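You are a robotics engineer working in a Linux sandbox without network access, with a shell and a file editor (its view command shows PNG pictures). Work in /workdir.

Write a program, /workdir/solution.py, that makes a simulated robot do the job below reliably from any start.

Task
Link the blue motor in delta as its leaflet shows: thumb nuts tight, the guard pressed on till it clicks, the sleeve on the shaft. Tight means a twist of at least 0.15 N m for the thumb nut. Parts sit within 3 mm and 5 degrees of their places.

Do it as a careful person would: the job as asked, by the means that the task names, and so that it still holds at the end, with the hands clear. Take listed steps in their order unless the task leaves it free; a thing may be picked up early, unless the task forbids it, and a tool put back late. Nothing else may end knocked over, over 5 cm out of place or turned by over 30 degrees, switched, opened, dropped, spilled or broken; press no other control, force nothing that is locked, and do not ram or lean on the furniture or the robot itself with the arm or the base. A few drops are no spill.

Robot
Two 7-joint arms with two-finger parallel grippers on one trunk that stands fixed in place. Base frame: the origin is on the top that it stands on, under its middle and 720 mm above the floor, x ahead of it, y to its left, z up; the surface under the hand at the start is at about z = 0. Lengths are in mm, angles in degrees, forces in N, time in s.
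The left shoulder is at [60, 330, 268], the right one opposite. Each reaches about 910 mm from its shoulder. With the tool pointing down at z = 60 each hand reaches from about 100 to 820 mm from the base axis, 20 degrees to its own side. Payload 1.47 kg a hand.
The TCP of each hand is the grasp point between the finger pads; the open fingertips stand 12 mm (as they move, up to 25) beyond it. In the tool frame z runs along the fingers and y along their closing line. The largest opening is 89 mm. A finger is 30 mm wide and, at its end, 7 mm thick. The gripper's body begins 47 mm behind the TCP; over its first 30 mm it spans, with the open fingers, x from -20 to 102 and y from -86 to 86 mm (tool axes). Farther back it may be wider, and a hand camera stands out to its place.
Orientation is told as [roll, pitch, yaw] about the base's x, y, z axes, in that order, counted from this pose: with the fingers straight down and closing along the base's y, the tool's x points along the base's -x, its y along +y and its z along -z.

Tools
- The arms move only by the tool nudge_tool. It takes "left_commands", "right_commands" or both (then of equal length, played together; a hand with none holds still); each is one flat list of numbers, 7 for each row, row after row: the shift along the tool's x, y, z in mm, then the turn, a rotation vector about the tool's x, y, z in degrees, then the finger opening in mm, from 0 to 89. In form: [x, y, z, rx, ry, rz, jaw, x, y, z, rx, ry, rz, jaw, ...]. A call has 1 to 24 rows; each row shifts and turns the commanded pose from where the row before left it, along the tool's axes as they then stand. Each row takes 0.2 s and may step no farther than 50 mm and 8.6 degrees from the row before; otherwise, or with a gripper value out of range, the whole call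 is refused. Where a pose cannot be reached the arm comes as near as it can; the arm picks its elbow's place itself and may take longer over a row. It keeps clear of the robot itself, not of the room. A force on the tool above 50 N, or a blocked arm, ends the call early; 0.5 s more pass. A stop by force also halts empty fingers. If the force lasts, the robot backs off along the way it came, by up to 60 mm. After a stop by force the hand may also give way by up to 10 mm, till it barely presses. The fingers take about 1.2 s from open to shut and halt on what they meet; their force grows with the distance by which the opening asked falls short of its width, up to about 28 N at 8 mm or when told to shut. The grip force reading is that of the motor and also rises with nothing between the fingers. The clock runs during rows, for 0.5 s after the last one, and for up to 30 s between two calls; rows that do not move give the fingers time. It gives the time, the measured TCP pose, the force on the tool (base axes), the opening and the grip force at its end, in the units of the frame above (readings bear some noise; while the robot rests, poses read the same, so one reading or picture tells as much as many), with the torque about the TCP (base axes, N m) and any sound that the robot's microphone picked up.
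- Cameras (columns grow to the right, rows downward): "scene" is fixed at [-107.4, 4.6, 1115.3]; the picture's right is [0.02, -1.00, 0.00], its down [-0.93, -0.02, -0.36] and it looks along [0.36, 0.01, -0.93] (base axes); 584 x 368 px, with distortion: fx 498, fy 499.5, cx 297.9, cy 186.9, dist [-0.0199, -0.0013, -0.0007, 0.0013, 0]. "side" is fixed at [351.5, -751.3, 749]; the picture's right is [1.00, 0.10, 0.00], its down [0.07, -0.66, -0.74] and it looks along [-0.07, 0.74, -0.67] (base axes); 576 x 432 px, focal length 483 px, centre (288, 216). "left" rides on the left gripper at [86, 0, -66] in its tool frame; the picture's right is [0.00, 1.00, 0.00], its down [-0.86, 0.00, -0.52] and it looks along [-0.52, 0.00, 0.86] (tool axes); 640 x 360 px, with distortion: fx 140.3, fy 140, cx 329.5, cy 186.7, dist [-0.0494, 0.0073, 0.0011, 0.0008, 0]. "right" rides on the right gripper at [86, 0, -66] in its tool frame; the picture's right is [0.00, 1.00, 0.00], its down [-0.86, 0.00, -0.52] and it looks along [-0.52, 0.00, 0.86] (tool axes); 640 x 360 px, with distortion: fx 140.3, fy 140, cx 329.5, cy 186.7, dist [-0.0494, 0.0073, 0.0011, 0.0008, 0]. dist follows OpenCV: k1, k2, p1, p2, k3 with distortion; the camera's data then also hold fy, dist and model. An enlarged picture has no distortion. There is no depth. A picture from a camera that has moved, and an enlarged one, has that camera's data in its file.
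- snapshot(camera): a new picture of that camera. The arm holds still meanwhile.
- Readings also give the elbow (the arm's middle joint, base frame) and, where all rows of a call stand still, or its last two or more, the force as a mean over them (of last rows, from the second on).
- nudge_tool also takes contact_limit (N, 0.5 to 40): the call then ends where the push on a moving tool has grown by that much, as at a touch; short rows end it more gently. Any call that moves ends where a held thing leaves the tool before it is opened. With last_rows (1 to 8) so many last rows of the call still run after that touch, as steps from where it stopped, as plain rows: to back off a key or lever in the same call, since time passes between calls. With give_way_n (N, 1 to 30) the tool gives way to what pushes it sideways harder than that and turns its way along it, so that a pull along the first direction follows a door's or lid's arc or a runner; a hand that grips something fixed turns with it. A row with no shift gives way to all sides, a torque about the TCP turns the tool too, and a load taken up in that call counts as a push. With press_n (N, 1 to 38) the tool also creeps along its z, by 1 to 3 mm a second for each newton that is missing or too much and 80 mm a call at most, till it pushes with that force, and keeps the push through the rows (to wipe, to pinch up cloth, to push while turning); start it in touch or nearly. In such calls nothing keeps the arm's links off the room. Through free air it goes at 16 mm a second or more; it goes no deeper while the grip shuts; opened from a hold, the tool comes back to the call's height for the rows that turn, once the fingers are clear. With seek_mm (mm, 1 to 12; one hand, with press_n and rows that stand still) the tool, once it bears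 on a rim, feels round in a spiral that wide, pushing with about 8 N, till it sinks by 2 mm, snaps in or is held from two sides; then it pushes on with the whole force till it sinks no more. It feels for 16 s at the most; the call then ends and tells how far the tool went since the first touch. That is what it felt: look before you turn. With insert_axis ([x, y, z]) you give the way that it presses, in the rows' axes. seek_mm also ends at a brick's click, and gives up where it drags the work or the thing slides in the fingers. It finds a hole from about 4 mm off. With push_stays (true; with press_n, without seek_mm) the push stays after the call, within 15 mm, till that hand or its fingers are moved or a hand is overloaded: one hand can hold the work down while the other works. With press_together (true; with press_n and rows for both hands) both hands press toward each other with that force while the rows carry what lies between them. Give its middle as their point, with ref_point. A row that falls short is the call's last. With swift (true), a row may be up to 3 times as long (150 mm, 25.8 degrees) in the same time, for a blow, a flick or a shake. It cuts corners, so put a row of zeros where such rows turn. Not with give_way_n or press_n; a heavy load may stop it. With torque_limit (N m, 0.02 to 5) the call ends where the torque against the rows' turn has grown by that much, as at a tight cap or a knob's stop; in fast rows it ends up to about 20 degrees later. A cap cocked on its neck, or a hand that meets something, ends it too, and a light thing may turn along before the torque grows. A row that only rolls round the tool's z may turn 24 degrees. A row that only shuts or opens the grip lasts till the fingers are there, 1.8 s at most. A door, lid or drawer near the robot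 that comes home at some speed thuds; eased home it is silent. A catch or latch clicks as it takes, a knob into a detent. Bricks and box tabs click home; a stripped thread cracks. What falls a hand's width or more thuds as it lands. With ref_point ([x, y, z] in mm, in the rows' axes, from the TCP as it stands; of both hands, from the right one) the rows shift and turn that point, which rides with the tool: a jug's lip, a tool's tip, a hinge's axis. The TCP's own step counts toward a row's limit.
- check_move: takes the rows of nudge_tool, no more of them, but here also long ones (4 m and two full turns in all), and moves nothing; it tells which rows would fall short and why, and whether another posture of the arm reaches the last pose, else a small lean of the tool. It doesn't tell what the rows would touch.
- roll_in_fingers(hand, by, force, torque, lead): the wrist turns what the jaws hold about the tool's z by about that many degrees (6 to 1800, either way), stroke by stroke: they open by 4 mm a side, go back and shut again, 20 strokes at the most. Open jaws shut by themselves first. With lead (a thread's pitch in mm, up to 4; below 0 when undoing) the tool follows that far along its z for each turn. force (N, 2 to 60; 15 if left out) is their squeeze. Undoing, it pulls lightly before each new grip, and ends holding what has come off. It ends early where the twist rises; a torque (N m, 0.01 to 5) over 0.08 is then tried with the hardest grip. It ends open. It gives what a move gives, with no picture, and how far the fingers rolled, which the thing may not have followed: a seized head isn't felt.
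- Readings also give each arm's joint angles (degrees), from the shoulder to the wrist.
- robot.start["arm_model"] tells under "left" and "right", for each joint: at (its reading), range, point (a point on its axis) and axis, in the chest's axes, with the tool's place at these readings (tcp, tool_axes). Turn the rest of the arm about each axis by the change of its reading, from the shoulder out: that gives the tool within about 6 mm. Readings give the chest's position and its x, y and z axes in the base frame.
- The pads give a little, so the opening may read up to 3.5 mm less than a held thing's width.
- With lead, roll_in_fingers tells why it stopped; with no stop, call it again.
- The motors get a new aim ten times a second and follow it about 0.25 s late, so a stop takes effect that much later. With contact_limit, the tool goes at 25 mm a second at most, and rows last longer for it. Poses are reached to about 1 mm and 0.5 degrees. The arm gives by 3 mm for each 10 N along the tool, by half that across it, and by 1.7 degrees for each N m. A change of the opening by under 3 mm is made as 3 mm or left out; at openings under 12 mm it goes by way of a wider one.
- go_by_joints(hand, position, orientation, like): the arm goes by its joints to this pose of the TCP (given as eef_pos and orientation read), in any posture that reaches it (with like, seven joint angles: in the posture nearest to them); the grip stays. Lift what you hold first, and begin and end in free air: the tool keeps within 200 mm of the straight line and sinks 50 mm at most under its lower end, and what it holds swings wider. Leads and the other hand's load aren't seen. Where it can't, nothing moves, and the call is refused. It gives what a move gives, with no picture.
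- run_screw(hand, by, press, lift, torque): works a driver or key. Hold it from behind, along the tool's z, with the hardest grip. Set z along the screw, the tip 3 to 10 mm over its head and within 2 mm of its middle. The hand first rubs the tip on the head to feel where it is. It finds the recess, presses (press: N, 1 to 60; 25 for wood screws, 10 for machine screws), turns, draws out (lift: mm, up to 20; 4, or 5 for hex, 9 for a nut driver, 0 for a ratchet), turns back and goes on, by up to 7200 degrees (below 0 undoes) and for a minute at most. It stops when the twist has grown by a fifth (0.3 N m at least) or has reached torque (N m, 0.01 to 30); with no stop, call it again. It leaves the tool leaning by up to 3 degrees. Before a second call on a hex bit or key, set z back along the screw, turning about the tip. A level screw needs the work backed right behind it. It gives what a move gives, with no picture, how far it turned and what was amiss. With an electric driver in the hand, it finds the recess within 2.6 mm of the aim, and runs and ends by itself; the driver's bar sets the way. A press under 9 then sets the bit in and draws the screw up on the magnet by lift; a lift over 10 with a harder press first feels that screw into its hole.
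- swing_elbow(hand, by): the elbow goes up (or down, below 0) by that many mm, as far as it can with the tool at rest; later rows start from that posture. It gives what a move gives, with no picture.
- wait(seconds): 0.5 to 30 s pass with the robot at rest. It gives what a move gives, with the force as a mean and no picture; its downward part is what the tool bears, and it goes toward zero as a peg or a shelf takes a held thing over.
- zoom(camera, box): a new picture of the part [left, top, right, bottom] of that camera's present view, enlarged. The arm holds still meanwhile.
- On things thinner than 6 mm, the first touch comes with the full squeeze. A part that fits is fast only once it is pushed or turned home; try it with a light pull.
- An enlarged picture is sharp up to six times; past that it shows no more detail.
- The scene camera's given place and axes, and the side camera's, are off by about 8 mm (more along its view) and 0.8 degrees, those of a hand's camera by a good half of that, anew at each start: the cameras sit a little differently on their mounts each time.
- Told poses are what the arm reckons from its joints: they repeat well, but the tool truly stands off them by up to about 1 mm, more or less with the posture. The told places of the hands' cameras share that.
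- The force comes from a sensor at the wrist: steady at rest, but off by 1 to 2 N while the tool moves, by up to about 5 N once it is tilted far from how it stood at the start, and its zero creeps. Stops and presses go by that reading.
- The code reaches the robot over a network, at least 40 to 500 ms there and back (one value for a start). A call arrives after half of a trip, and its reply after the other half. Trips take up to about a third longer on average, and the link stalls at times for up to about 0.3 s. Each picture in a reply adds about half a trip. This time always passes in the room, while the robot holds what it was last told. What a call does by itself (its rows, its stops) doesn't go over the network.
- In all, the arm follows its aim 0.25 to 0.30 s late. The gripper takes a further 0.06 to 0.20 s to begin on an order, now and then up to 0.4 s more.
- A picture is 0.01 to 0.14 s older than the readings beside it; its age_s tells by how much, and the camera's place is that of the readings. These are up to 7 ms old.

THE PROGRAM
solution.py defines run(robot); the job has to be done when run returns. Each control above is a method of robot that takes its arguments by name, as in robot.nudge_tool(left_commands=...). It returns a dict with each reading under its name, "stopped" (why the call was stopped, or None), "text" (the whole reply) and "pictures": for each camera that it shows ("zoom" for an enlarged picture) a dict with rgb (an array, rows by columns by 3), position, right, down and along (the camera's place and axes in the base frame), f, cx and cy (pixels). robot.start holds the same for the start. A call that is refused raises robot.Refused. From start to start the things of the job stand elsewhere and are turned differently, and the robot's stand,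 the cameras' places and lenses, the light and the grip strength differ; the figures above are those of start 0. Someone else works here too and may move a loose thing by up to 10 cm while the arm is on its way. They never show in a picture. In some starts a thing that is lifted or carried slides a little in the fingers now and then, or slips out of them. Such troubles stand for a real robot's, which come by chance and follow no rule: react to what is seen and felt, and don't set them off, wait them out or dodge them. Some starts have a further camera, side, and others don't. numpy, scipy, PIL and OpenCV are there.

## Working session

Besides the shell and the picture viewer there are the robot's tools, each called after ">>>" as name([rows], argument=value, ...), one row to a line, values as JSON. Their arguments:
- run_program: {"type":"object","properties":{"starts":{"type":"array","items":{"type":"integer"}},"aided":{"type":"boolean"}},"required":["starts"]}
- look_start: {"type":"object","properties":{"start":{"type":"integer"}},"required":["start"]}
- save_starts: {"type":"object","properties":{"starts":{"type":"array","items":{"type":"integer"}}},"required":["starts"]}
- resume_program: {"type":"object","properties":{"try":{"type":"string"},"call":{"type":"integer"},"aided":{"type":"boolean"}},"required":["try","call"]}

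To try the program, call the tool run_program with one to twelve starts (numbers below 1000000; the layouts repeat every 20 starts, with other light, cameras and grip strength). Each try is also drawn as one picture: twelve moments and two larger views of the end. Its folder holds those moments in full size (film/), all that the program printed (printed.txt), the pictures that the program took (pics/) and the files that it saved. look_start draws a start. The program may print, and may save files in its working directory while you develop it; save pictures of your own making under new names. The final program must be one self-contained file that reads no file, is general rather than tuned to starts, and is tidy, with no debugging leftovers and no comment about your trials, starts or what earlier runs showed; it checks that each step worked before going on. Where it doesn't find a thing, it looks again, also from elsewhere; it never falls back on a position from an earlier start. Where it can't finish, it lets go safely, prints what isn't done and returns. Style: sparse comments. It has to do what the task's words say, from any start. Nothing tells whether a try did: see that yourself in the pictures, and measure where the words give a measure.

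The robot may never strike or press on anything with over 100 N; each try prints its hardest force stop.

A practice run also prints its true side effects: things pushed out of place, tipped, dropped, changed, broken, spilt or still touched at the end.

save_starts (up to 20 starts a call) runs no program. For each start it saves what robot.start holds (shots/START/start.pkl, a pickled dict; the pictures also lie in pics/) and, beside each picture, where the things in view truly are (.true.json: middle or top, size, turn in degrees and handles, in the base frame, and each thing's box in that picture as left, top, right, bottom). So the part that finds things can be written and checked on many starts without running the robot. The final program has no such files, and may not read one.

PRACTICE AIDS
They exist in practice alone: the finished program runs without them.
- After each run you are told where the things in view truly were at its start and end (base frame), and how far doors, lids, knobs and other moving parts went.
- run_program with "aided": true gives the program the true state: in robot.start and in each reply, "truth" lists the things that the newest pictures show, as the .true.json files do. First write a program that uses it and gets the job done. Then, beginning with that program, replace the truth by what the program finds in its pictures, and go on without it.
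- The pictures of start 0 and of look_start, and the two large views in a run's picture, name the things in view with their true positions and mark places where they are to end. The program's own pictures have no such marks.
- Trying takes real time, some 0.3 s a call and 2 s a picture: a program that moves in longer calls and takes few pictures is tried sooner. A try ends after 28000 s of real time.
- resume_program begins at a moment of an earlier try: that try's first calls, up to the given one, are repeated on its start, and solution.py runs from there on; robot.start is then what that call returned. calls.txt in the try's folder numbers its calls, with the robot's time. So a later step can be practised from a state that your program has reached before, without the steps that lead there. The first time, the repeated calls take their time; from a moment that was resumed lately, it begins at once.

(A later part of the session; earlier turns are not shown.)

>>> run_program(starts=[104,106,107,112,113,114,117,119,125,128,130,135], aided=true)

```text
start 104: the program ran to its end; ended at 1412 s after 1011 calls; force stops 0; side effects: none; picture: runs/028_start104/film.png
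truly, at the start (base frame, mm): blue strap link middle [144.0, -39.0, 15.0], turned 124.0 degrees; blue strap link middle [123.0, 89.0, 12.0], turned -22.0 degrees; blue strap link middle [196.0, 285.0, 15.0], turned -90.0 degrees; shaft sleeve middle [196.0, -263.0, 21.0], turned 88.0 degrees; thumb nut middle [277.0, -181.0, 21.0], turned -154.0 degrees; thumb nut middle [149.0, 28.0, 21.0], turned -41.0 degrees; thumb nut middle [199.0, -160.0, 21.0], turned 172.0 degrees; thumb nut middle [404.0, -182.0, 12.0], turned 118.0 degrees; thumb nut middle [372.0, -369.0, 21.0], turned -96.0 degrees; thumb nut middle [117.0, -156.0, 12.0], turned -128.0 degrees; clear guard middle [311.0, 258.0, 39.0], turned 113.0 degrees; blue motor middle [253.0, 2.0, 89.0], turned -90.0 degrees; motor leaflet middle [528.0, 0.0, 133.0], turned -90.0 degrees; spares board middle [322.0, -250.0, 705.0], turned -90.0 degrees; fuses middle [330.0, -250.0, 717.0], turned 0.0 degrees; motor kit board middle [258.0, 0.0, 7.0], turned -90.0 degrees
truly, at the end (base frame, mm): blue strap link middle [252.0, -27.0, 160.0], turned -91.0 degrees; blue strap link middle [252.0, 13.0, 160.0], turned -91.0 degrees; blue strap link middle [252.0, 53.0, 160.0], turned -91.0 degrees; shaft sleeve middle [252.0, -105.0, 77.0], turned 0.0 degrees; thumb nut middle [233.0, 13.0, 168.0], turned -153.0 degrees; thumb nut middle [272.0, -27.0, 168.0], turned 0.0 degrees; thumb nut middle [273.0, 13.0, 168.0], turned 156.0 degrees; thumb nut middle [233.0, 53.0, 168.0], turned 154.0 degrees; thumb nut middle [232.0, -27.0, 168.0], turned -44.0 degrees; thumb nut middle [273.0, 53.0, 168.0], turned 75.0 degrees; clear guard middle [253.0, 13.0, 179.0], turned 90.0 degrees
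Done: the motor is linked in delta, with guard and sleeve on.

start 106: the program ran to its end; ended at 2793 s after 2212 calls; force stops 0; side effects: none; picture: runs/028_start106/film.png
truly, at the start (base frame, mm): blue strap link middle [133.0, 69.0, 15.0], turned 160.0 degrees; blue strap link middle [203.0, 326.0, 13.0], turned -155.0 degrees; blue strap link middle [196.0, 235.0, 15.0], turned -90.0 degrees; shaft sleeve middle [196.0, -313.0, 21.0], turned 89.0 degrees; thumb nut middle [132.0, -219.0, 21.0], turned 179.0 degrees; thumb nut middle [131.0, -184.0, 21.0], turned 92.0 degrees; thumb nut middle [246.0, -276.0, 21.0], turned -179.0 degrees; thumb nut middle [403.0, -178.0, 12.0], turned 97.0 degrees; thumb nut middle [259.0, -373.0, 21.0], turned 66.0 degrees; thumb nut middle [208.0, -204.0, 21.0], turned -178.0 degrees; clear guard middle [324.0, 225.0, 39.0], turned 39.0 degrees; blue motor middle [253.0, -48.0, 89.0], turned -90.0 degrees; motor leaflet middle [529.0, -9.0, 133.0], turned -90.0 degrees; motor kit board middle [258.0, -50.0, 7.0], turned -90.0 degrees; spares board middle [322.0, -300.0, 705.0], turned -90.0 degrees
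truly, at the end (base frame, mm): blue strap link middle [250.0, 3.0, 160.0], turned -93.0 degrees; blue strap link middle [247.0, -37.0, 160.0], turned -93.0 degrees; blue strap link middle [246.0, -77.0, 160.0], turned -93.0 degrees; shaft sleeve middle [196.0, -312.0, 21.0], turned 85.0 degrees; thumb nut middle [116.0, -244.0, 10.0], turned 153.0 degrees; thumb nut middle [270.0, 2.0, 168.0], turned -20.0 degrees; thumb nut middle [227.0, -36.0, 168.0], turned 161.0 degrees; thumb nut middle [265.0, -78.0, 168.0], turned 92.0 degrees; thumb nut middle [267.0, -38.0, 168.0], turned 58.0 degrees; thumb nut middle [225.0, -76.0, 168.0], turned -172.0 degrees; clear guard middle [324.0, 226.0, 39.0], turned 39.0 degrees
Stopped: no further nut can be found and taken up
Not done: thumb nut 6, guard, shaft sleeve

start 107: the program ran to its end; ended at 1350 s after 939 calls; force stops 0; side effects: none; picture: runs/028_start107/film.png
truly, at the start (base frame, mm): blue strap link middle [172.0, 142.0, 13.0], turned 60.0 degrees; blue strap link middle [169.0, 223.0, 8.0], turned -180.0 degrees; blue strap link middle [203.0, 467.0, 15.0], turned 119.0 degrees; shaft sleeve middle [246.0, -163.0, 21.0], turned 86.0 degrees; thumb nut middle [429.0, -159.0, 21.0], turned -32.0 degrees; thumb nut middle [297.0, -88.0, 21.0], turned -122.0 degrees; thumb nut middle [297.0, -45.0, 21.0], turned 171.0 degrees; thumb nut middle [396.0, -90.0, 21.0], turned 74.0 degrees; thumb nut middle [338.0, -94.0, 21.0], turned 117.0 degrees; thumb nut middle [330.0, -227.0, 21.0], turned 28.0 degrees; clear guard middle [376.0, 351.0, 39.0], turned 35.0 degrees; motor leaflet middle [567.0, 115.0, 133.0], turned -90.0 degrees; blue motor middle [303.0, 102.0, 89.0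], turned -90.0 degrees; links middle [380.0, -72.0, 717.0], turned 0.0 degrees; spares board middle [372.0, -150.0, 705.0], turned -90.0 degrees; motor kit board middle [308.0, 100.0, 7.0], turned -90.0 degrees
truly, at the end (base frame, mm): blue strap link middle [304.0, 113.0, 160.0], turned -90.0 degrees; blue strap link middle [304.0, 153.0, 160.0], turned -90.0 degrees; blue strap link middle [304.0, 73.0, 160.0], turned 89.0 degrees; shaft sleeve middle [303.0, -6.0, 77.0], turned 180.0 degrees; thumb nut middle [283.0, 73.0, 168.0], turned -31.0 degrees; thumb nut middle [324.0, 153.0, 168.0], turned -119.0 degrees; thumb nut middle [324.0, 113.0, 168.0], turned 168.0 degrees; thumb nut middle [284.0, 113.0, 168.0], turned 84.0 degrees; thumb nut middle [284.0, 153.0, 168.0], turned 123.0 degrees; thumb nut middle [323.0, 73.0, 168.0], turned 40.0 degrees; clear guard middle [304.0, 113.0, 179.0], turned -90.0 degrees
Done: the motor is linked in delta, with guard and sleeve on.

start 112: the program ran to its end; ended at 1387 s after 945 calls; force stops 0; side effects: none; picture: runs/028_start112/film.png
truly, at the start (base frame, mm): blue strap link middle [236.0, -26.0, 15.0], turned 14.0 degrees; blue strap link middle [256.0, 164.0, 15.0], turned -83.0 degrees; blue strap link middle [295.0, 354.0, 15.0], turned -138.0 degrees; shaft sleeve middle [296.0, -263.0, 21.0], turned 88.0 degrees; thumb nut middle [351.0, -188.0, 21.0], turned 31.0 degrees; thumb nut middle [451.0, -361.0, 21.0], turned 162.0 degrees; thumb nut middle [499.0, -288.0, 12.0], turned -145.0 degrees; thumb nut middle [465.0, -89.0, 21.0], turned -43.0 degrees; thumb nut middle [230.0, -122.0, 21.0], turned -24.0 degrees; thumb nut middle [411.0, -329.0, 21.0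], turned 169.0 degrees; clear guard middle [476.0, 302.0, 39.0], turned -31.0 degrees; blue motor middle [353.0, 2.0, 89.0], turned -90.0 degrees; motor kit board middle [358.0, 0.0, 7.0], turned -90.0 degrees; motor leaflet middle [628.0, 0.0, 133.0], turned -90.0 degrees; spares board middle [422.0, -250.0, 705.0], turned -90.0 degrees; fuses middle [430.0, -250.0, 717.0], turned 0.0 degrees
truly, at the end (base frame, mm): blue strap link middle [354.0, 54.0, 160.0], turned -90.0 degrees; blue strap link middle [355.0, 14.0, 160.0], turned -90.0 degrees; blue strap link middle [355.0, -25.0, 160.0], turned -90.0 degrees; shaft sleeve middle [354.0, -104.0, 77.0], turned 0.0 degrees; thumb nut middle [334.0, 15.0, 168.0], turned 37.0 degrees; thumb nut middle [334.0, 55.0, 168.0], turned 147.0 degrees; thumb nut middle [334.0, -25.0, 168.0], turned -149.0 degrees; thumb nut middle [374.0, -25.0, 168.0], turned -58.0 degrees; thumb nut middle [374.0, 15.0, 168.0], turned -19.0 degrees; thumb nut middle [374.0, 55.0, 168.0], turned -145.0 degrees; clear guard middle [354.0, 15.0, 179.0], turned -90.0 degrees
Done: the motor is linked in delta, with guard and sleeve on.

start 113: the program ran to its end; ended at 1620 s after 1261 calls; force stops 0; side effects: none; picture: runs/028_start113/film.png
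truly, at the start (base frame, mm): blue strap link middle [140.0, 215.0, 15.0], turned 4.0 degrees; blue strap link middle [196.0, 335.0, 15.0], turned -90.0 degrees; blue strap link middle [184.0, 407.0, 15.0], turned -166.0 degrees; shaft sleeve middle [196.0, -163.0, 21.0], turned 88.0 degrees; thumb nut middle [138.0, 52.0, 21.0], turned -101.0 degrees; thumb nut middle [226.0, -93.0, 21.0], turned 159.0 degrees; thumb nut middle [342.0, -254.0, 21.0], turned -138.0 degrees; thumb nut middle [360.0, 36.0, 21.0], turned 79.0 degrees; thumb nut middle [100.0, -69.0, 10.0], turned 96.0 degrees; thumb nut middle [386.0, -231.0, 21.0], turned -16.0 degrees; clear guard middle [322.0, 346.0, 39.0], turned 73.0 degrees; motor leaflet middle [513.0, 138.0, 133.0], turned -91.0 degrees; blue motor middle [253.0, 102.0, 89.0], turned -90.0 degrees; motor kit board middle [258.0, 100.0, 7.0], turned -90.0 degrees; links middle [330.0, -72.0, 717.0], turned 0.0 degrees; spares board middle [322.0, -150.0, 705.0], turned -90.0 degrees
truly, at the end (base frame, mm): blue strap link middle [254.0, 72.0, 160.0], turned -90.0 degrees; blue strap link middle [254.0, 152.0, 160.0], turned -91.0 degrees; blue strap link middle [254.0, 112.0, 160.0], turned 90.0 degrees; shaft sleeve middle [254.0, -7.0, 77.0], turned -180.0 degrees; thumb nut middle [274.0, 72.0, 168.0], turned -10.0 degrees; thumb nut middle [234.0, 112.0, 168.0], turned 159.0 degrees; thumb nut middle [274.0, 152.0, 168.0], turned -87.0 degrees; thumb nut middle [274.0, 112.0, 168.0], turned 58.0 degrees; thumb nut middle [234.0, 152.0, 168.0], turned 148.0 degrees; thumb nut middle [234.0, 72.0, 168.0], turned 11.0 degrees; clear guard middle [254.0, 112.0, 179.0], turned 90.0 degrees
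Done: the motor is linked in delta, with guard and sleeve on.

start 114: the program ran to its end; ended at 1597 s after 999 calls; force stops 0; side effects: none; picture: runs/028_start114/film.png
truly, at the start (base frame, mm): blue strap link middle [361.0, -43.0, 15.0], turned 112.0 degrees; blue strap link middle [316.0, 173.0, 14.0], turned 1.0 degrees; blue strap link middle [303.0, 109.0, 15.0], turned -112.0 degrees; shaft sleeve middle [296.0, -463.0, 21.0], turned 87.0 degrees; thumb nut middle [333.0, -424.0, 21.0], turned 163.0 degrees; thumb nut middle [458.0, -490.0, 21.0], turned -13.0 degrees; thumb nut middle [255.0, -273.0, 21.0], turned -153.0 degrees; thumb nut middle [511.0, -152.0, 10.0], turned -73.0 degrees; thumb nut middle [256.0, -350.0, 21.0], turned 93.0 degrees; thumb nut middle [329.0, -568.0, 21.0], turned 98.0 degrees; clear guard middle [437.0, 122.0, 39.0], turned 138.0 degrees; blue motor middle [353.0, -198.0, 89.0], turned -90.0 degrees; motor leaflet middle [624.0, -225.0, 133.0], turned -88.0 degrees; motor kit board middle [358.0, -200.0, 7.0], turned -90.0 degrees
truly, at the end (base frame, mm): blue strap link middle [355.0, -145.0, 160.0], turned 90.0 degrees; blue strap link middle [356.0, -185.0, 160.0], turned -90.0 degrees; blue strap link middle [356.0, -224.0, 160.0], turned -90.0 degrees; shaft sleeve middle [355.0, -304.0, 77.0], turned 0.0 degrees; thumb nut middle [375.0, -185.0, 168.0], turned 146.0 degrees; thumb nut middle [375.0, -225.0, 168.0], turned -15.0 degrees; thumb nut middle [375.0, -145.0, 168.0], turned 113.0 degrees; thumb nut middle [335.0, -145.0, 168.0], turned -118.0 degrees; thumb nut middle [335.0, -225.0, 168.0], turned 82.0 degrees; thumb nut middle [335.0, -185.0, 168.0], turned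 112.0 degrees; clear guard middle [355.0, -185.0, 179.0], turned 90.0 degrees
Done: the motor is linked in delta, with guard and sleeve on.

start 117: the program ran to its end; ended at 1374 s after 1065 calls; force stops 0; side effects: none; picture: runs/028_start117/film.png
truly, at the start (base frame, mm): blue strap link middle [113.0, -12.0, 10.0], turned 27.0 degrees; blue strap link middle [252.0, 261.0, 15.0], turned 39.0 degrees; blue strap link middle [196.0, 185.0, 15.0], turned -90.0 degrees; shaft sleeve middle [196.0, -363.0, 21.0], turned 87.0 degrees; thumb nut middle [129.0, -235.0, 21.0], turned 87.0 degrees; thumb nut middle [297.0, -373.0, 21.0], turned -69.0 degrees; thumb nut middle [246.0, -319.0, 21.0], turned -97.0 degrees; thumb nut middle [340.0, -286.0, 21.0], turned -99.0 degrees; thumb nut middle [132.0, -165.0, 21.0], turned 83.0 degrees; thumb nut middle [178.0, -262.0, 21.0], turned 20.0 degrees; clear guard middle [322.0, 150.0, 39.0], turned 101.0 degrees; blue motor middle [253.0, -98.0, 89.0], turned -90.0 degrees; motor leaflet middle [519.0, -192.0, 133.0], turned -94.0 degrees; motor kit board middle [258.0, -100.0, 7.0], turned -90.0 degrees
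truly, at the end (base frame, mm): blue strap link middle [254.0, -44.0, 160.0], turned 90.0 degrees; blue strap link middle [253.0, -84.0, 160.0], turned 89.0 degrees; blue strap link middle [253.0, -125.0, 160.0], turned -90.0 degrees; shaft sleeve middle [253.0, -203.0, 77.0], turned 0.0 degrees; thumb nut middle [273.0, -44.0, 168.0], turned 97.0 degrees; thumb nut middle [233.0, -124.0, 168.0], turned 7.0 degrees; thumb nut middle [273.0, -84.0, 168.0], turned -86.0 degrees; thumb nut middle [273.0, -124.0, 168.0], turned -97.0 degrees; thumb nut middle [233.0, -44.0, 168.0], turned 53.0 degrees; thumb nut middle [233.0, -84.0, 168.0], turned 24.0 degrees; clear guard middle [253.0, -84.0, 179.0], turned 90.0 degrees
Done: the motor is linked in delta, with guard and sleeve on.

start 119: the program ran to its end; ended at 1194 s after 850 calls; force stops 0; side effects: none; picture: runs/028_start119/film.png
truly, at the start (base frame, mm): blue strap link middle [183.0, -176.0, 15.0], turned -45.0 degrees; blue strap link middle [246.0, 185.0, 15.0], turned -90.0 degrees; blue strap link middle [246.0, 235.0, 15.0], turned -90.0 degrees; shaft sleeve middle [246.0, -313.0, 21.0], turned 88.0 degrees; thumb nut middle [355.0, -281.0, 21.0], turned 148.0 degrees; thumb nut middle [444.0, -431.0, 12.0], turned 18.0 degrees; thumb nut middle [206.0, -83.0, 21.0], turned -43.0 degrees; thumb nut middle [436.0, -66.0, 21.0], turned 65.0 degrees; thumb nut middle [291.0, -220.0, 21.0], turned 0.0 degrees; thumb nut middle [420.0, -364.0, 21.0], turned 177.0 degrees; clear guard middle [358.0, 276.0, 39.0], turned -65.0 degrees; blue motor middle [303.0, -48.0, 89.0], turned -90.0 degrees; motor kit board middle [308.0, -50.0, 7.0], turned -90.0 degrees; motor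 leaflet middle [572.0, -166.0, 133.0], turned -90.0 degrees
truly, at the end (base frame, mm): blue strap link middle [303.0, 4.0, 160.0], turned 89.0 degrees; blue strap link middle [303.0, -36.0, 160.0], turned -91.0 degrees; blue strap link middle [302.0, -76.0, 160.0], turned -91.0 degrees; shaft sleeve middle [302.0, -154.0, 77.0], turned -1.0 degrees; thumb nut middle [323.0, 4.0, 168.0], turned 144.0 degrees; thumb nut middle [323.0, -76.0, 168.0], turned 49.0 degrees; thumb nut middle [283.0, 5.0, 168.0], turned -103.0 degrees; thumb nut middle [283.0, -75.0, 168.0], turned 70.0 degrees; thumb nut middle [283.0, -35.0, 168.0], turned -1.0 degrees; thumb nut middle [323.0, -36.0, 168.0], turned -135.0 degrees; clear guard middle [303.0, -36.0, 179.0], turned -90.0 degrees
Done: the motor is linked in delta, with guard and sleeve on.

start 125: the program ran to its end; ended at 1450 s after 1104 calls; force stops 0; side effects: none; picture: runs/028_start125/film.png
truly, at the start (base frame, mm): blue strap link middle [288.0, 132.0, 15.0], turned -21.0 degrees; blue strap link middle [219.0, 282.0, 15.0], turned 36.0 degrees; blue strap link middle [196.0, 235.0, 15.0], turned -90.0 degrees; shaft sleeve middle [196.0, -313.0, 21.0], turned 88.0 degrees; thumb nut middle [379.0, -412.0, 21.0], turned -127.0 degrees; thumb nut middle [237.0, -270.0, 21.0], turned 167.0 degrees; thumb nut middle [138.0, -155.0, 21.0], turned 87.0 degrees; thumb nut middle [368.0, -126.0, 21.0], turned 162.0 degrees; thumb nut middle [306.0, -328.0, 21.0], turned -22.0 degrees; thumb nut middle [251.0, -433.0, 12.0], turned -178.0 degrees; clear guard middle [363.0, 236.0, 39.0], turned -176.0 degrees; blue motor middle [253.0, -48.0, 89.0], turned -90.0 degrees; motor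 leaflet middle [517.0, -120.0, 133.0], turned -86.0 degrees; spares board middle [322.0, -300.0, 705.0], turned -90.0 degrees; motor kit board middle [258.0, -50.0, 7.0], turned -90.0 degrees
truly, at the end (base frame, mm): blue strap link middle [252.0, -76.0, 160.0], turned -90.0 degrees; blue strap link middle [253.0, -36.0, 160.0], turned 89.0 degrees; blue strap link middle [254.0, 4.0, 160.0], turned -90.0 degrees; shaft sleeve middle [253.0, -155.0, 77.0], turned 0.0 degrees; thumb nut middle [273.0, -36.0, 168.0], turned -66.0 degrees; thumb nut middle [233.0, -36.0, 168.0], turned 146.0 degrees; thumb nut middle [273.0, 4.0, 168.0], turned 65.0 degrees; thumb nut middle [273.0, -76.0, 168.0], turned -165.0 degrees; thumb nut middle [233.0, -76.0, 168.0], turned -39.0 degrees; thumb nut middle [233.0, 4.0, 168.0], turned -63.0 degrees; clear guard middle [253.0, -36.0, 179.0], turned 90.0 degrees
Done: the motor is linked in delta, with guard and sleeve on.

start 128: the program ran to its end; ended at 1942 s after 1463 calls; force stops 0; side effects: mt nut1 on the floor; picture: runs/028_start128/film.png
truly, at the start (base frame, mm): blue strap link middle [254.0, 360.0, 15.0], turned -169.0 degrees; blue strap link middle [217.0, 229.0, 15.0], turned 7.0 degrees; blue strap link middle [196.0, 285.0, 15.0], turned -90.0 degrees; shaft sleeve middle [196.0, -263.0, 21.0], turned 88.0 degrees; thumb nut middle [371.0, -353.0, 21.0], turned -43.0 degrees; thumb nut middle [288.0, -399.0, 10.0], turned -9.0 degrees; thumb nut middle [241.0, -395.0, 10.0], turned -2.0 degrees; thumb nut middle [293.0, -165.0, 21.0], turned 144.0 degrees; thumb nut middle [325.0, -331.0, 21.0], turned -91.0 degrees; thumb nut middle [279.0, -249.0, 21.0], turned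 -70.0 degrees; clear guard middle [310.0, 235.0, 39.0], turned -90.0 degrees; blue motor middle [253.0, 2.0, 89.0], turned -90.0 degrees; motor leaflet middle [516.0, 22.0, 133.0], turned -86.0 degrees; links middle [330.0, -172.0, 717.0], turned 0.0 degrees; spares board middle [322.0, -250.0, 705.0], turned -90.0 degrees; fuses middle [330.0, -250.0, 717.0], turned 0.0 degrees
truly, at the end (base frame, mm): blue strap link middle [254.0, 10.0, 160.0], turned -90.0 degrees; blue strap link middle [253.0, 51.0, 160.0], turned -90.0 degrees; blue strap link middle [254.0, -30.0, 160.0], turned -90.0 degrees; shaft sleeve middle [196.0, -262.0, 21.0], turned 85.0 degrees; thumb nut middle [273.0, -30.0, 168.0], turned -31.0 degrees; thumb nut middle [-237.0, -688.0, -708.0], turned -139.0 degrees; thumb nut middle [233.0, 10.0, 168.0], turned -122.0 degrees; thumb nut middle [273.0, 50.0, 168.0], turned 167.0 degrees; thumb nut middle [233.0, -30.0, 168.0], turned -53.0 degrees; thumb nut middle [273.0, 10.0, 168.0], turned 22.0 degrees; clear guard middle [310.0, 235.0, 39.0], turned -90.0 degrees
Stopped: no further nut can be found and taken up
Not done: thumb nut 6, guard, shaft sleeve

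start 130: the program ran to its end; ended at 1382 s after 1057 calls; force stops 0; side effects: none; picture: runs/028_start130/film.png
truly, at the start (base frame, mm): blue strap link middle [217.0, 231.0, 15.0], turned -73.0 degrees; blue strap link middle [142.0, 111.0, 15.0], turned 166.0 degrees; blue strap link middle [196.0, 285.0, 15.0], turned -90.0 degrees; shaft sleeve middle [196.0, -263.0, 21.0], turned 88.0 degrees; thumb nut middle [227.0, -158.0, 21.0], turned 113.0 degrees; thumb nut middle [225.0, -381.0, 12.0], turned -142.0 degrees; thumb nut middle [180.0, -149.0, 21.0], turned -179.0 degrees; thumb nut middle [350.0, 43.0, 21.0], turned -54.0 degrees; thumb nut middle [302.0, -314.0, 21.0], turned 88.0 degrees; thumb nut middle [408.0, -391.0, 10.0], turned 45.0 degrees; clear guard middle [317.0, 282.0, 39.0], turned -93.0 degrees; motor leaflet middle [527.0, -26.0, 133.0], turned -90.0 degrees; blue motor middle [253.0, 2.0, 89.0], turned -90.0 degrees; motor kit board middle [258.0, 0.0, 7.0], turned -90.0 degrees
truly, at the end (base frame, mm): blue strap link middle [252.0, -26.0, 160.0], turned -90.0 degrees; blue strap link middle [252.0, 14.0, 160.0], turned -90.0 degrees; blue strap link middle [253.0, 54.0, 160.0], turned 90.0 degrees; shaft sleeve middle [252.0, -105.0, 77.0], turned 0.0 degrees; thumb nut middle [273.0, 14.0, 168.0], turned 102.0 degrees; thumb nut middle [273.0, 54.0, 168.0], turned -63.0 degrees; thumb nut middle [232.0, -26.0, 168.0], turned 172.0 degrees; thumb nut middle [272.0, -26.0, 168.0], turned -73.0 degrees; thumb nut middle [233.0, 14.0, 168.0], turned 80.0 degrees; thumb nut middle [233.0, 54.0, 168.0], turned -124.0 degrees; clear guard middle [253.0, 14.0, 179.0], turned -90.0 degrees
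Done: the motor is linked in delta, with guard and sleeve on.

start 135: the program ran to its end; ended at 1654 s after 1047 calls; force stops 0; side effects: none; picture: runs/028_start135/film.png
truly, at the start (base frame, mm): blue strap link middle [233.0, 18.0, 15.0], turned 100.0 degrees; blue strap link middle [206.0, 128.0, 8.0], turned 17.0 degrees; blue strap link middle [261.0, 369.0, 15.0], turned -75.0 degrees; shaft sleeve middle [296.0, -262.0, 21.0], turned 86.0 degrees; thumb nut middle [518.0, -206.0, 10.0], turned 79.0 degrees; thumb nut middle [361.0, -223.0, 21.0], turned 141.0 degrees; thumb nut middle [435.0, -381.0, 12.0], turned 1.0 degrees; thumb nut middle [496.0, 61.0, 12.0], turned -96.0 degrees; thumb nut middle [182.0, -56.0, 12.0], turned -108.0 degrees; thumb nut middle [366.0, -267.0, 21.0], turned -171.0 degrees; clear guard middle [414.0, 291.0, 39.0], turned 72.0 degrees; blue motor middle [353.0, 2.0, 89.0], turned -90.0 degrees; motor kit board middle [358.0, 0.0, 7.0], turned -90.0 degrees; motor leaflet middle [628.0, -37.0, 133.0], turned -89.0 degrees
truly, at the end (base frame, mm): blue strap link middle [354.0, -25.0, 160.0], turned -90.0 degrees; blue strap link middle [353.0, 54.0, 160.0], turned -90.0 degrees; blue strap link middle [353.0, 15.0, 160.0], turned -91.0 degrees; shaft sleeve middle [353.0, -104.0, 77.0], turned 0.0 degrees; thumb nut middle [373.0, 54.0, 168.0], turned -29.0 degrees; thumb nut middle [333.0, 14.0, 168.0], turned 143.0 degrees; thumb nut middle [333.0, -26.0, 168.0], turned 85.0 degrees; thumb nut middle [373.0, -26.0, 168.0], turned -94.0 degrees; thumb nut middle [333.0, 54.0, 168.0], turned 63.0 degrees; thumb nut middle [373.0, 14.0, 168.0], turned 173.0 degrees; clear guard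 middle [353.0, 14.0, 179.0], turned 90.0 degrees
Done: the motor is linked in delta, with guard and sleeve on.
```

```bash
cd /workdir; for s in 106 128; do echo "== $s"; grep -nE "WARN|=====|REFUSED|^pick |^put_down" runs/028_start$s/log.txt | cut -c1-170; done
```

```text
== 106
121:attempt ======== link 1 t=95.5 real=250 cpu=41
135:pick left link hold 0 [197.6 234.9  40. ] z[-0.21  0.   -0.98] x-0.6
142:pick -> True
164:attempt ======== link 2 t=163.2 real=311 cpu=48
176:pick left link hold 0 [205.5 330.4  35.5] z[-0.29  0.21 -0.94] x-68.1
183:pick -> True
207:attempt ======== link 3 t=211.3 real=386 cpu=55
217:pick left link hold 1 [129.8  69.6  36.6] z[-0. -0. -1.] x158.9
224:pick -> True
226:put_down 
235:put_down -> [468.4 286.7  -0.9] z[-0.  0.  1.] x-91.0
237:attempt ======== link 3 t=250.5 real=439 cpu=65
246:pick left link hold 0 [469.9 285.3  26.7] z[ 0. -0. -1.] x89.7
253:pick -> True
273:attempt ======== thumb nut 1 t=286.7 real=493 cpu=67
288:pick right nut hold 7 [ 131.1 -179.8   42.7] z[-0.   -0.31 -0.95] x89.6
295:pick -> True
300:look_for_dropped WARN
334:attempt ======== thumb nut 1 t=344.6 real=571 cpu=89
343:pick right nut hold 10 [ 400.  -181.1   37. ] z[-0.  0. -1.] x52.3
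350:pick -> True
423:attempt ======== thumb nut 2 t=472.6 real=770 cpu=93
432:pick right nut hold 5 [ 209.8 -204.8   44.4] z[-0.13  0.02 -0.99] x30.4
439:pick -> True
515:attempt ======== thumb nut 3 t=610.2 real=993 cpu=102
524:pick right nut hold 6 [ 261.  -372.9   45.1] z[-0.1   0.01 -0.99] x-6.3
531:pick -> True
602:attempt ======== thumb nut 4 t=738.9 real=1186 cpu=110
611:pick right nut hold 8 [ 248.2 -275.6   45.3] z[-0.1  -0.01 -0.99] x6.9
618:pick -> True
689:attempt ======== thumb nut 5 t=867.7 real=1390 cpu=117
696:approach -> WARN no grasp
697:look_again WARN nut [ 140.72 -245.78   21.44]
736:attempt ======== thumb nut 5 t=895.1 real=1459 cpu=137
746:pick right nut hold 0 [ 149.3 -242.8   41.6] z[-0.49 -0.3  -0.82] x-148.9
753:pick -> True
755:put_down 
764:put_down -> [ 444.5 -369.4   12. ] z[-0.71  0.71 -0.  ] x-72.1
771:attempt ======== thumb nut 5 t=988.0 real=1591 cpu=172
781:pick right nut hold 0 [ 425.9 -349.    29.6] z[ 0.56 -0.56 -0.62] x-44.8
784:pick -> WARN
786:attempt ======== thumb nut 5 t=1002.2 real=1608 cpu=174
824:pick right nut hold 0 [ 425.9 -349.7   29.6] z[ 0.56 -0.56 -0.62] x-45.0
827:pick -> WARN
829:attempt ======== thumb nut 5 t=1034.4 real=1674 cpu=182
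857:pick right nut hold 1 [ 428.7 -347.3   31.5] z[ 0.53 -0.67 -0.52] x-29.7
864:pick -> True
943:attempt ======== thumb nut 6 t=1192.5 real=1898 cpu=195
944:approach -> WARN no grasp
945:look_again WARN nut [ 116.24 -246.22    9.93]
969:attempt ======== thumb nut 6 t=1208.6 real=1923 cpu=203
970:approach -> WARN no grasp
971:look_again WARN nut [ 116.64 -244.11   12.06]
997:attempt ======== thumb nut 6 t=1233.3 real=1952 cpu=211
998:approach -> WARN no grasp
999:look_again WARN nut [ 116.17 -244.09   12.06]
1027:attempt ======== thumb nut 6 t=1258.5 real=1990 cpu=221
1028:approach -> WARN no grasp
1029:look_again WARN nut [ 116.37 -244.4    12.06]
1055:attempt ======== thumb nut 6 t=1285.4 real=2025 cpu=228
1487:attempt ======== thumb nut 6 t=1738.8 real=2586 cpu=448
1493:look_again WARN nut [235.8  -10.93 169.34]
1512:recheck -> WARN gone
1514:attempt ======== thumb nut 6 t=1765.8 real=2630 cpu=469
1629:approach -> WARN no grasp
1630:look_again WARN nut [ 116.41 -244.47    9.75]
1660:attempt ======== thumb nut 6 t=1927.4 real=2814 cpu=540
1661:approach -> WARN no grasp
1662:look_again WARN nut [ 115.99 -243.99    9.75]
1690:attempt ======== thumb nut 6 t=1955.2 real=2840 cpu=549
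1691:approach -> WARN no grasp
1692:look_again WARN nut [ 115.77 -244.13    9.75]
1716:attempt ======== thumb nut 6 t=1981.3 real=2863 cpu=556
1717:approach -> WARN no grasp
1718:look_again WARN nut [ 115.96 -244.18    9.75]
1746:attempt ======== thumb nut 6 t=2005.4 real=2889 cpu=565
2071:look_again WARN nut [ 482.37 -608.88   10.95]
2087:recheck -> WARN gone
2089:attempt ======== thumb nut 6 t=2354.9 real=3319 cpu=723
== 128
113:attempt ======== link 1 t=102.7 real=231 cpu=37
127:pick left link hold 0 [256.7 359.6  39.3] z[-0.09 -0.02 -1.  ] x-80.0
134:pick -> True
138:look_for_dropped WARN
150:attempt ======== link 1 t=155.6 real=287 cpu=48
159:pick left link hold 0 [196.1 284.9  39.4] z[-0.31  0.   -0.95] x-0.5
166:pick -> True
188:attempt ======== link 2 t=200.0 real=341 cpu=55
197:pick left link hold 0 [256.3 361.3  35.4] z[ 0.  0. -1.] x-79.4
204:pick -> True
224:attempt ======== link 3 t=243.5 real=401 cpu=60
233:pick left link hold 0 [217.  228.   38.3] z[-0.02  0.21 -0.98] x96.2
240:pick -> True
260:attempt ======== thumb nut 1 t=280.0 real=455 cpu=64
273:pick right nut hold 10 [ 371.1 -352.8   44.1] z[ 0.  0. -1.] x-20.5
280:pick -> True
355:attempt ======== thumb nut 2 t=420.6 real=661 cpu=69
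364:pick right nut hold 6 [ 326.2 -331.5   45.8] z[ 0.  0. -1.] x-16.1
371:pick -> True
440:attempt ======== thumb nut 3 t=543.4 real=851 cpu=71
449:pick right nut hold 7 [ 293.7 -165.4   45.1] z[ 0.  0. -1.] x-31.5
455:pick -> WARN
457:attempt ======== thumb nut 3 t=561.5 real=872 cpu=74
466:pick right nut hold 6 [ 279.9 -249.    45.1] z[ 0.  0. -1.] x-31.0
473:pick -> True
545:attempt ======== thumb nut 4 t=711.8 real=1136 cpu=79
556:pick right nut hold 0 [ 240.7 -411.1   29.8] z[ 0.03  0.79 -0.62] x87.8
563:pick -> True
637:attempt ======== thumb nut 5 t=853.7 real=1352 cpu=86
648:pick right nut hold 0 [ 285.8 -415.3   28.8] z[ 0.13  0.78 -0.62] x80.8
655:pick -> True
660:look_for_dropped WARN
686:attempt ======== thumb nut 5 t=905.6 real=1423 cpu=99
700:pick right nut hold 1 [ 335.3 -246.6   43.7] z[-0. -0. -1.] x-18.0
707:pick -> True
775:attempt ======== thumb nut 6 t=1040.2 real=1647 cpu=104
781:look_again WARN nut [ 293.74 -165.35   22.15]
787:recheck -> WARN gone
789:attempt ======== thumb nut 6 t=1054.3 real=1661 cpu=105
1214:attempt ======== thumb nut 6 t=1501.0 real=2263 cpu=310
```

```bash
cd /workdir; for s in 104 107 112 113 114 117 119 125 130 135; do echo "== $s"; grep -nE "WARN|REFUSED" runs/028_start$s/log.txt | cut -c1-170; done; cat dev/lg.sh; cat dev/show2.py
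```

```text
== 104
198:REFUSED go_by_joints it found no way there; nothing moved
200:REFUSED go_by_joints it found no way there; nothing moved
203:REFUSED go_by_joints it found no way there; nothing moved
531:look_for_dropped WARN
== 107
846:insert -> WARN off [ -0.55 -37.81  -0.6 ] load [0. 0. 0.]
860:insert -> WARN off [ -1.25 -38.71   0.6 ] load [0. 0. 0.]
874:insert -> WARN off [ -0.75 -37.81  -0.  ] load [0. 0. 0.]
== 112
531:look_for_dropped WARN
== 113
195:pick -> WARN
204:look_again WARN link [149.42 218.32  15.41]
228:recheck -> WARN gone
1154:look_for_dropped WARN
== 114
246:REFUSED go_by_joints it found no way there; nothing moved
250:REFUSED go_by_joints it found no way there; nothing moved
768:pick -> WARN
== 117
== 119
789:REFUSED go_by_joints it found no way there; nothing moved
792:REFUSED go_by_joints it found no way there; nothing moved
795:REFUSED go_by_joints it found no way there; nothing moved
== 125
== 130
127:pick -> WARN
259:REFUSED go_by_joints it found no way there; nothing moved
957:insert -> WARN off [ -0.52 -37.57   0.21] load [0. 0. 0.]
== 135
207:pick -> WARN
222:pick -> WARN
689:REFUSED go_by_joints it found no way there; nothing moved
787:REFUSED go_by_joints it found no way there; nothing moved
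834:REFUSED go_by_joints it found no way there; nothing moved
930:look_again WARN guard [414.34 290.43  37.59]
942:recheck -> WARN gone
#!/bin/bash
# lg.sh run start from to : log lines, short
sed -n "$3,$4p" /workdir/runs/$1_start$2/log.txt | grep -v "^examine.*merit \(-\|0\.[0-3]\)" | sed -E 's/\{?"(left|right) joints allow[^]]*\],? ?//; s/.stops so far.: [0-9]+//; s/hand out of reach, approached as far as the arm can/SHORT/; s/hand would fall short//; s/another posture of the arm reaches the last pose/other posture/; s/no clear posture reaches the last pose from here/none/; s/the arm would meet/meets/; s/stopped in row//; s/the force on the tool changed/force/; s/.contact_limit.: /cl/;s/, / /g' | cut -c1-${5:-200}
"""show2.py run:n run:n ... [raw]: zooms with their best fits"""
from viz import *
raw='raw' in sys.argv; ims=[]; cache={}
def shot(spec):
    run,n=spec.split(':'); 
    if run not in cache: cache[run]=pickle.load(open(glob.glob(f'/workdir/runs/{run.replace("s","_start")}/shots.pkl')[0],'rb'))
    s=next(x for x in cache[run] if x['n']==int(n))
    s['pic']['rgb']=cv2.imdecode(s['pic']['jpg'],1)[...,::-1].copy()
    a=FakeArm(s['arm']); a.mount=s['mount']; a.white=s['white']; a.opening=s['jaw']; s['view']=View(s['pic'],a,s['tool']); return s
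def assembly(s): return list(PLATE)+[x.moved(st[2]) for st in STEPS[:s['done']] for x in MODELS[st[1]]]
def mosaic(ims,cols=None):
    H=max(i.shape[0] for i in ims); W=max(i.shape[1] for i in ims); cols=cols or (2 if len(ims)<=6 else 3)
    out=np.zeros((H*((len(ims)+cols-1)//cols),W*cols,3),np.uint8)
    for k,i in enumerate(ims): out[k//cols*H:k//cols*H+i.shape[0],k%cols*W:k%cols*W+i.shape[1]]=i
    cv2.imwrite('/workdir/pics/show.png',out[...,::-1])
if __name__=='__main__':
    for spec in [a for a in sys.argv[1:] if ':' in a]:
        s=shot(spec)
        if s['fits'] and not raw:
            k,pose,sc=max(s['fits'],key=lambda f:f[2])
            model=MODELS.get(k) or (SHAFT if k=='shaft' else assembly(s))
            ims.append(draw(s,model,pose,z=1,text=f"{spec} {s['tag']} {k} {sc:.2f}"))
        else: ims.append(draw(s,None,None,z=1,text=f"{spec} {s['tag']}"))
    mosaic(ims)
```

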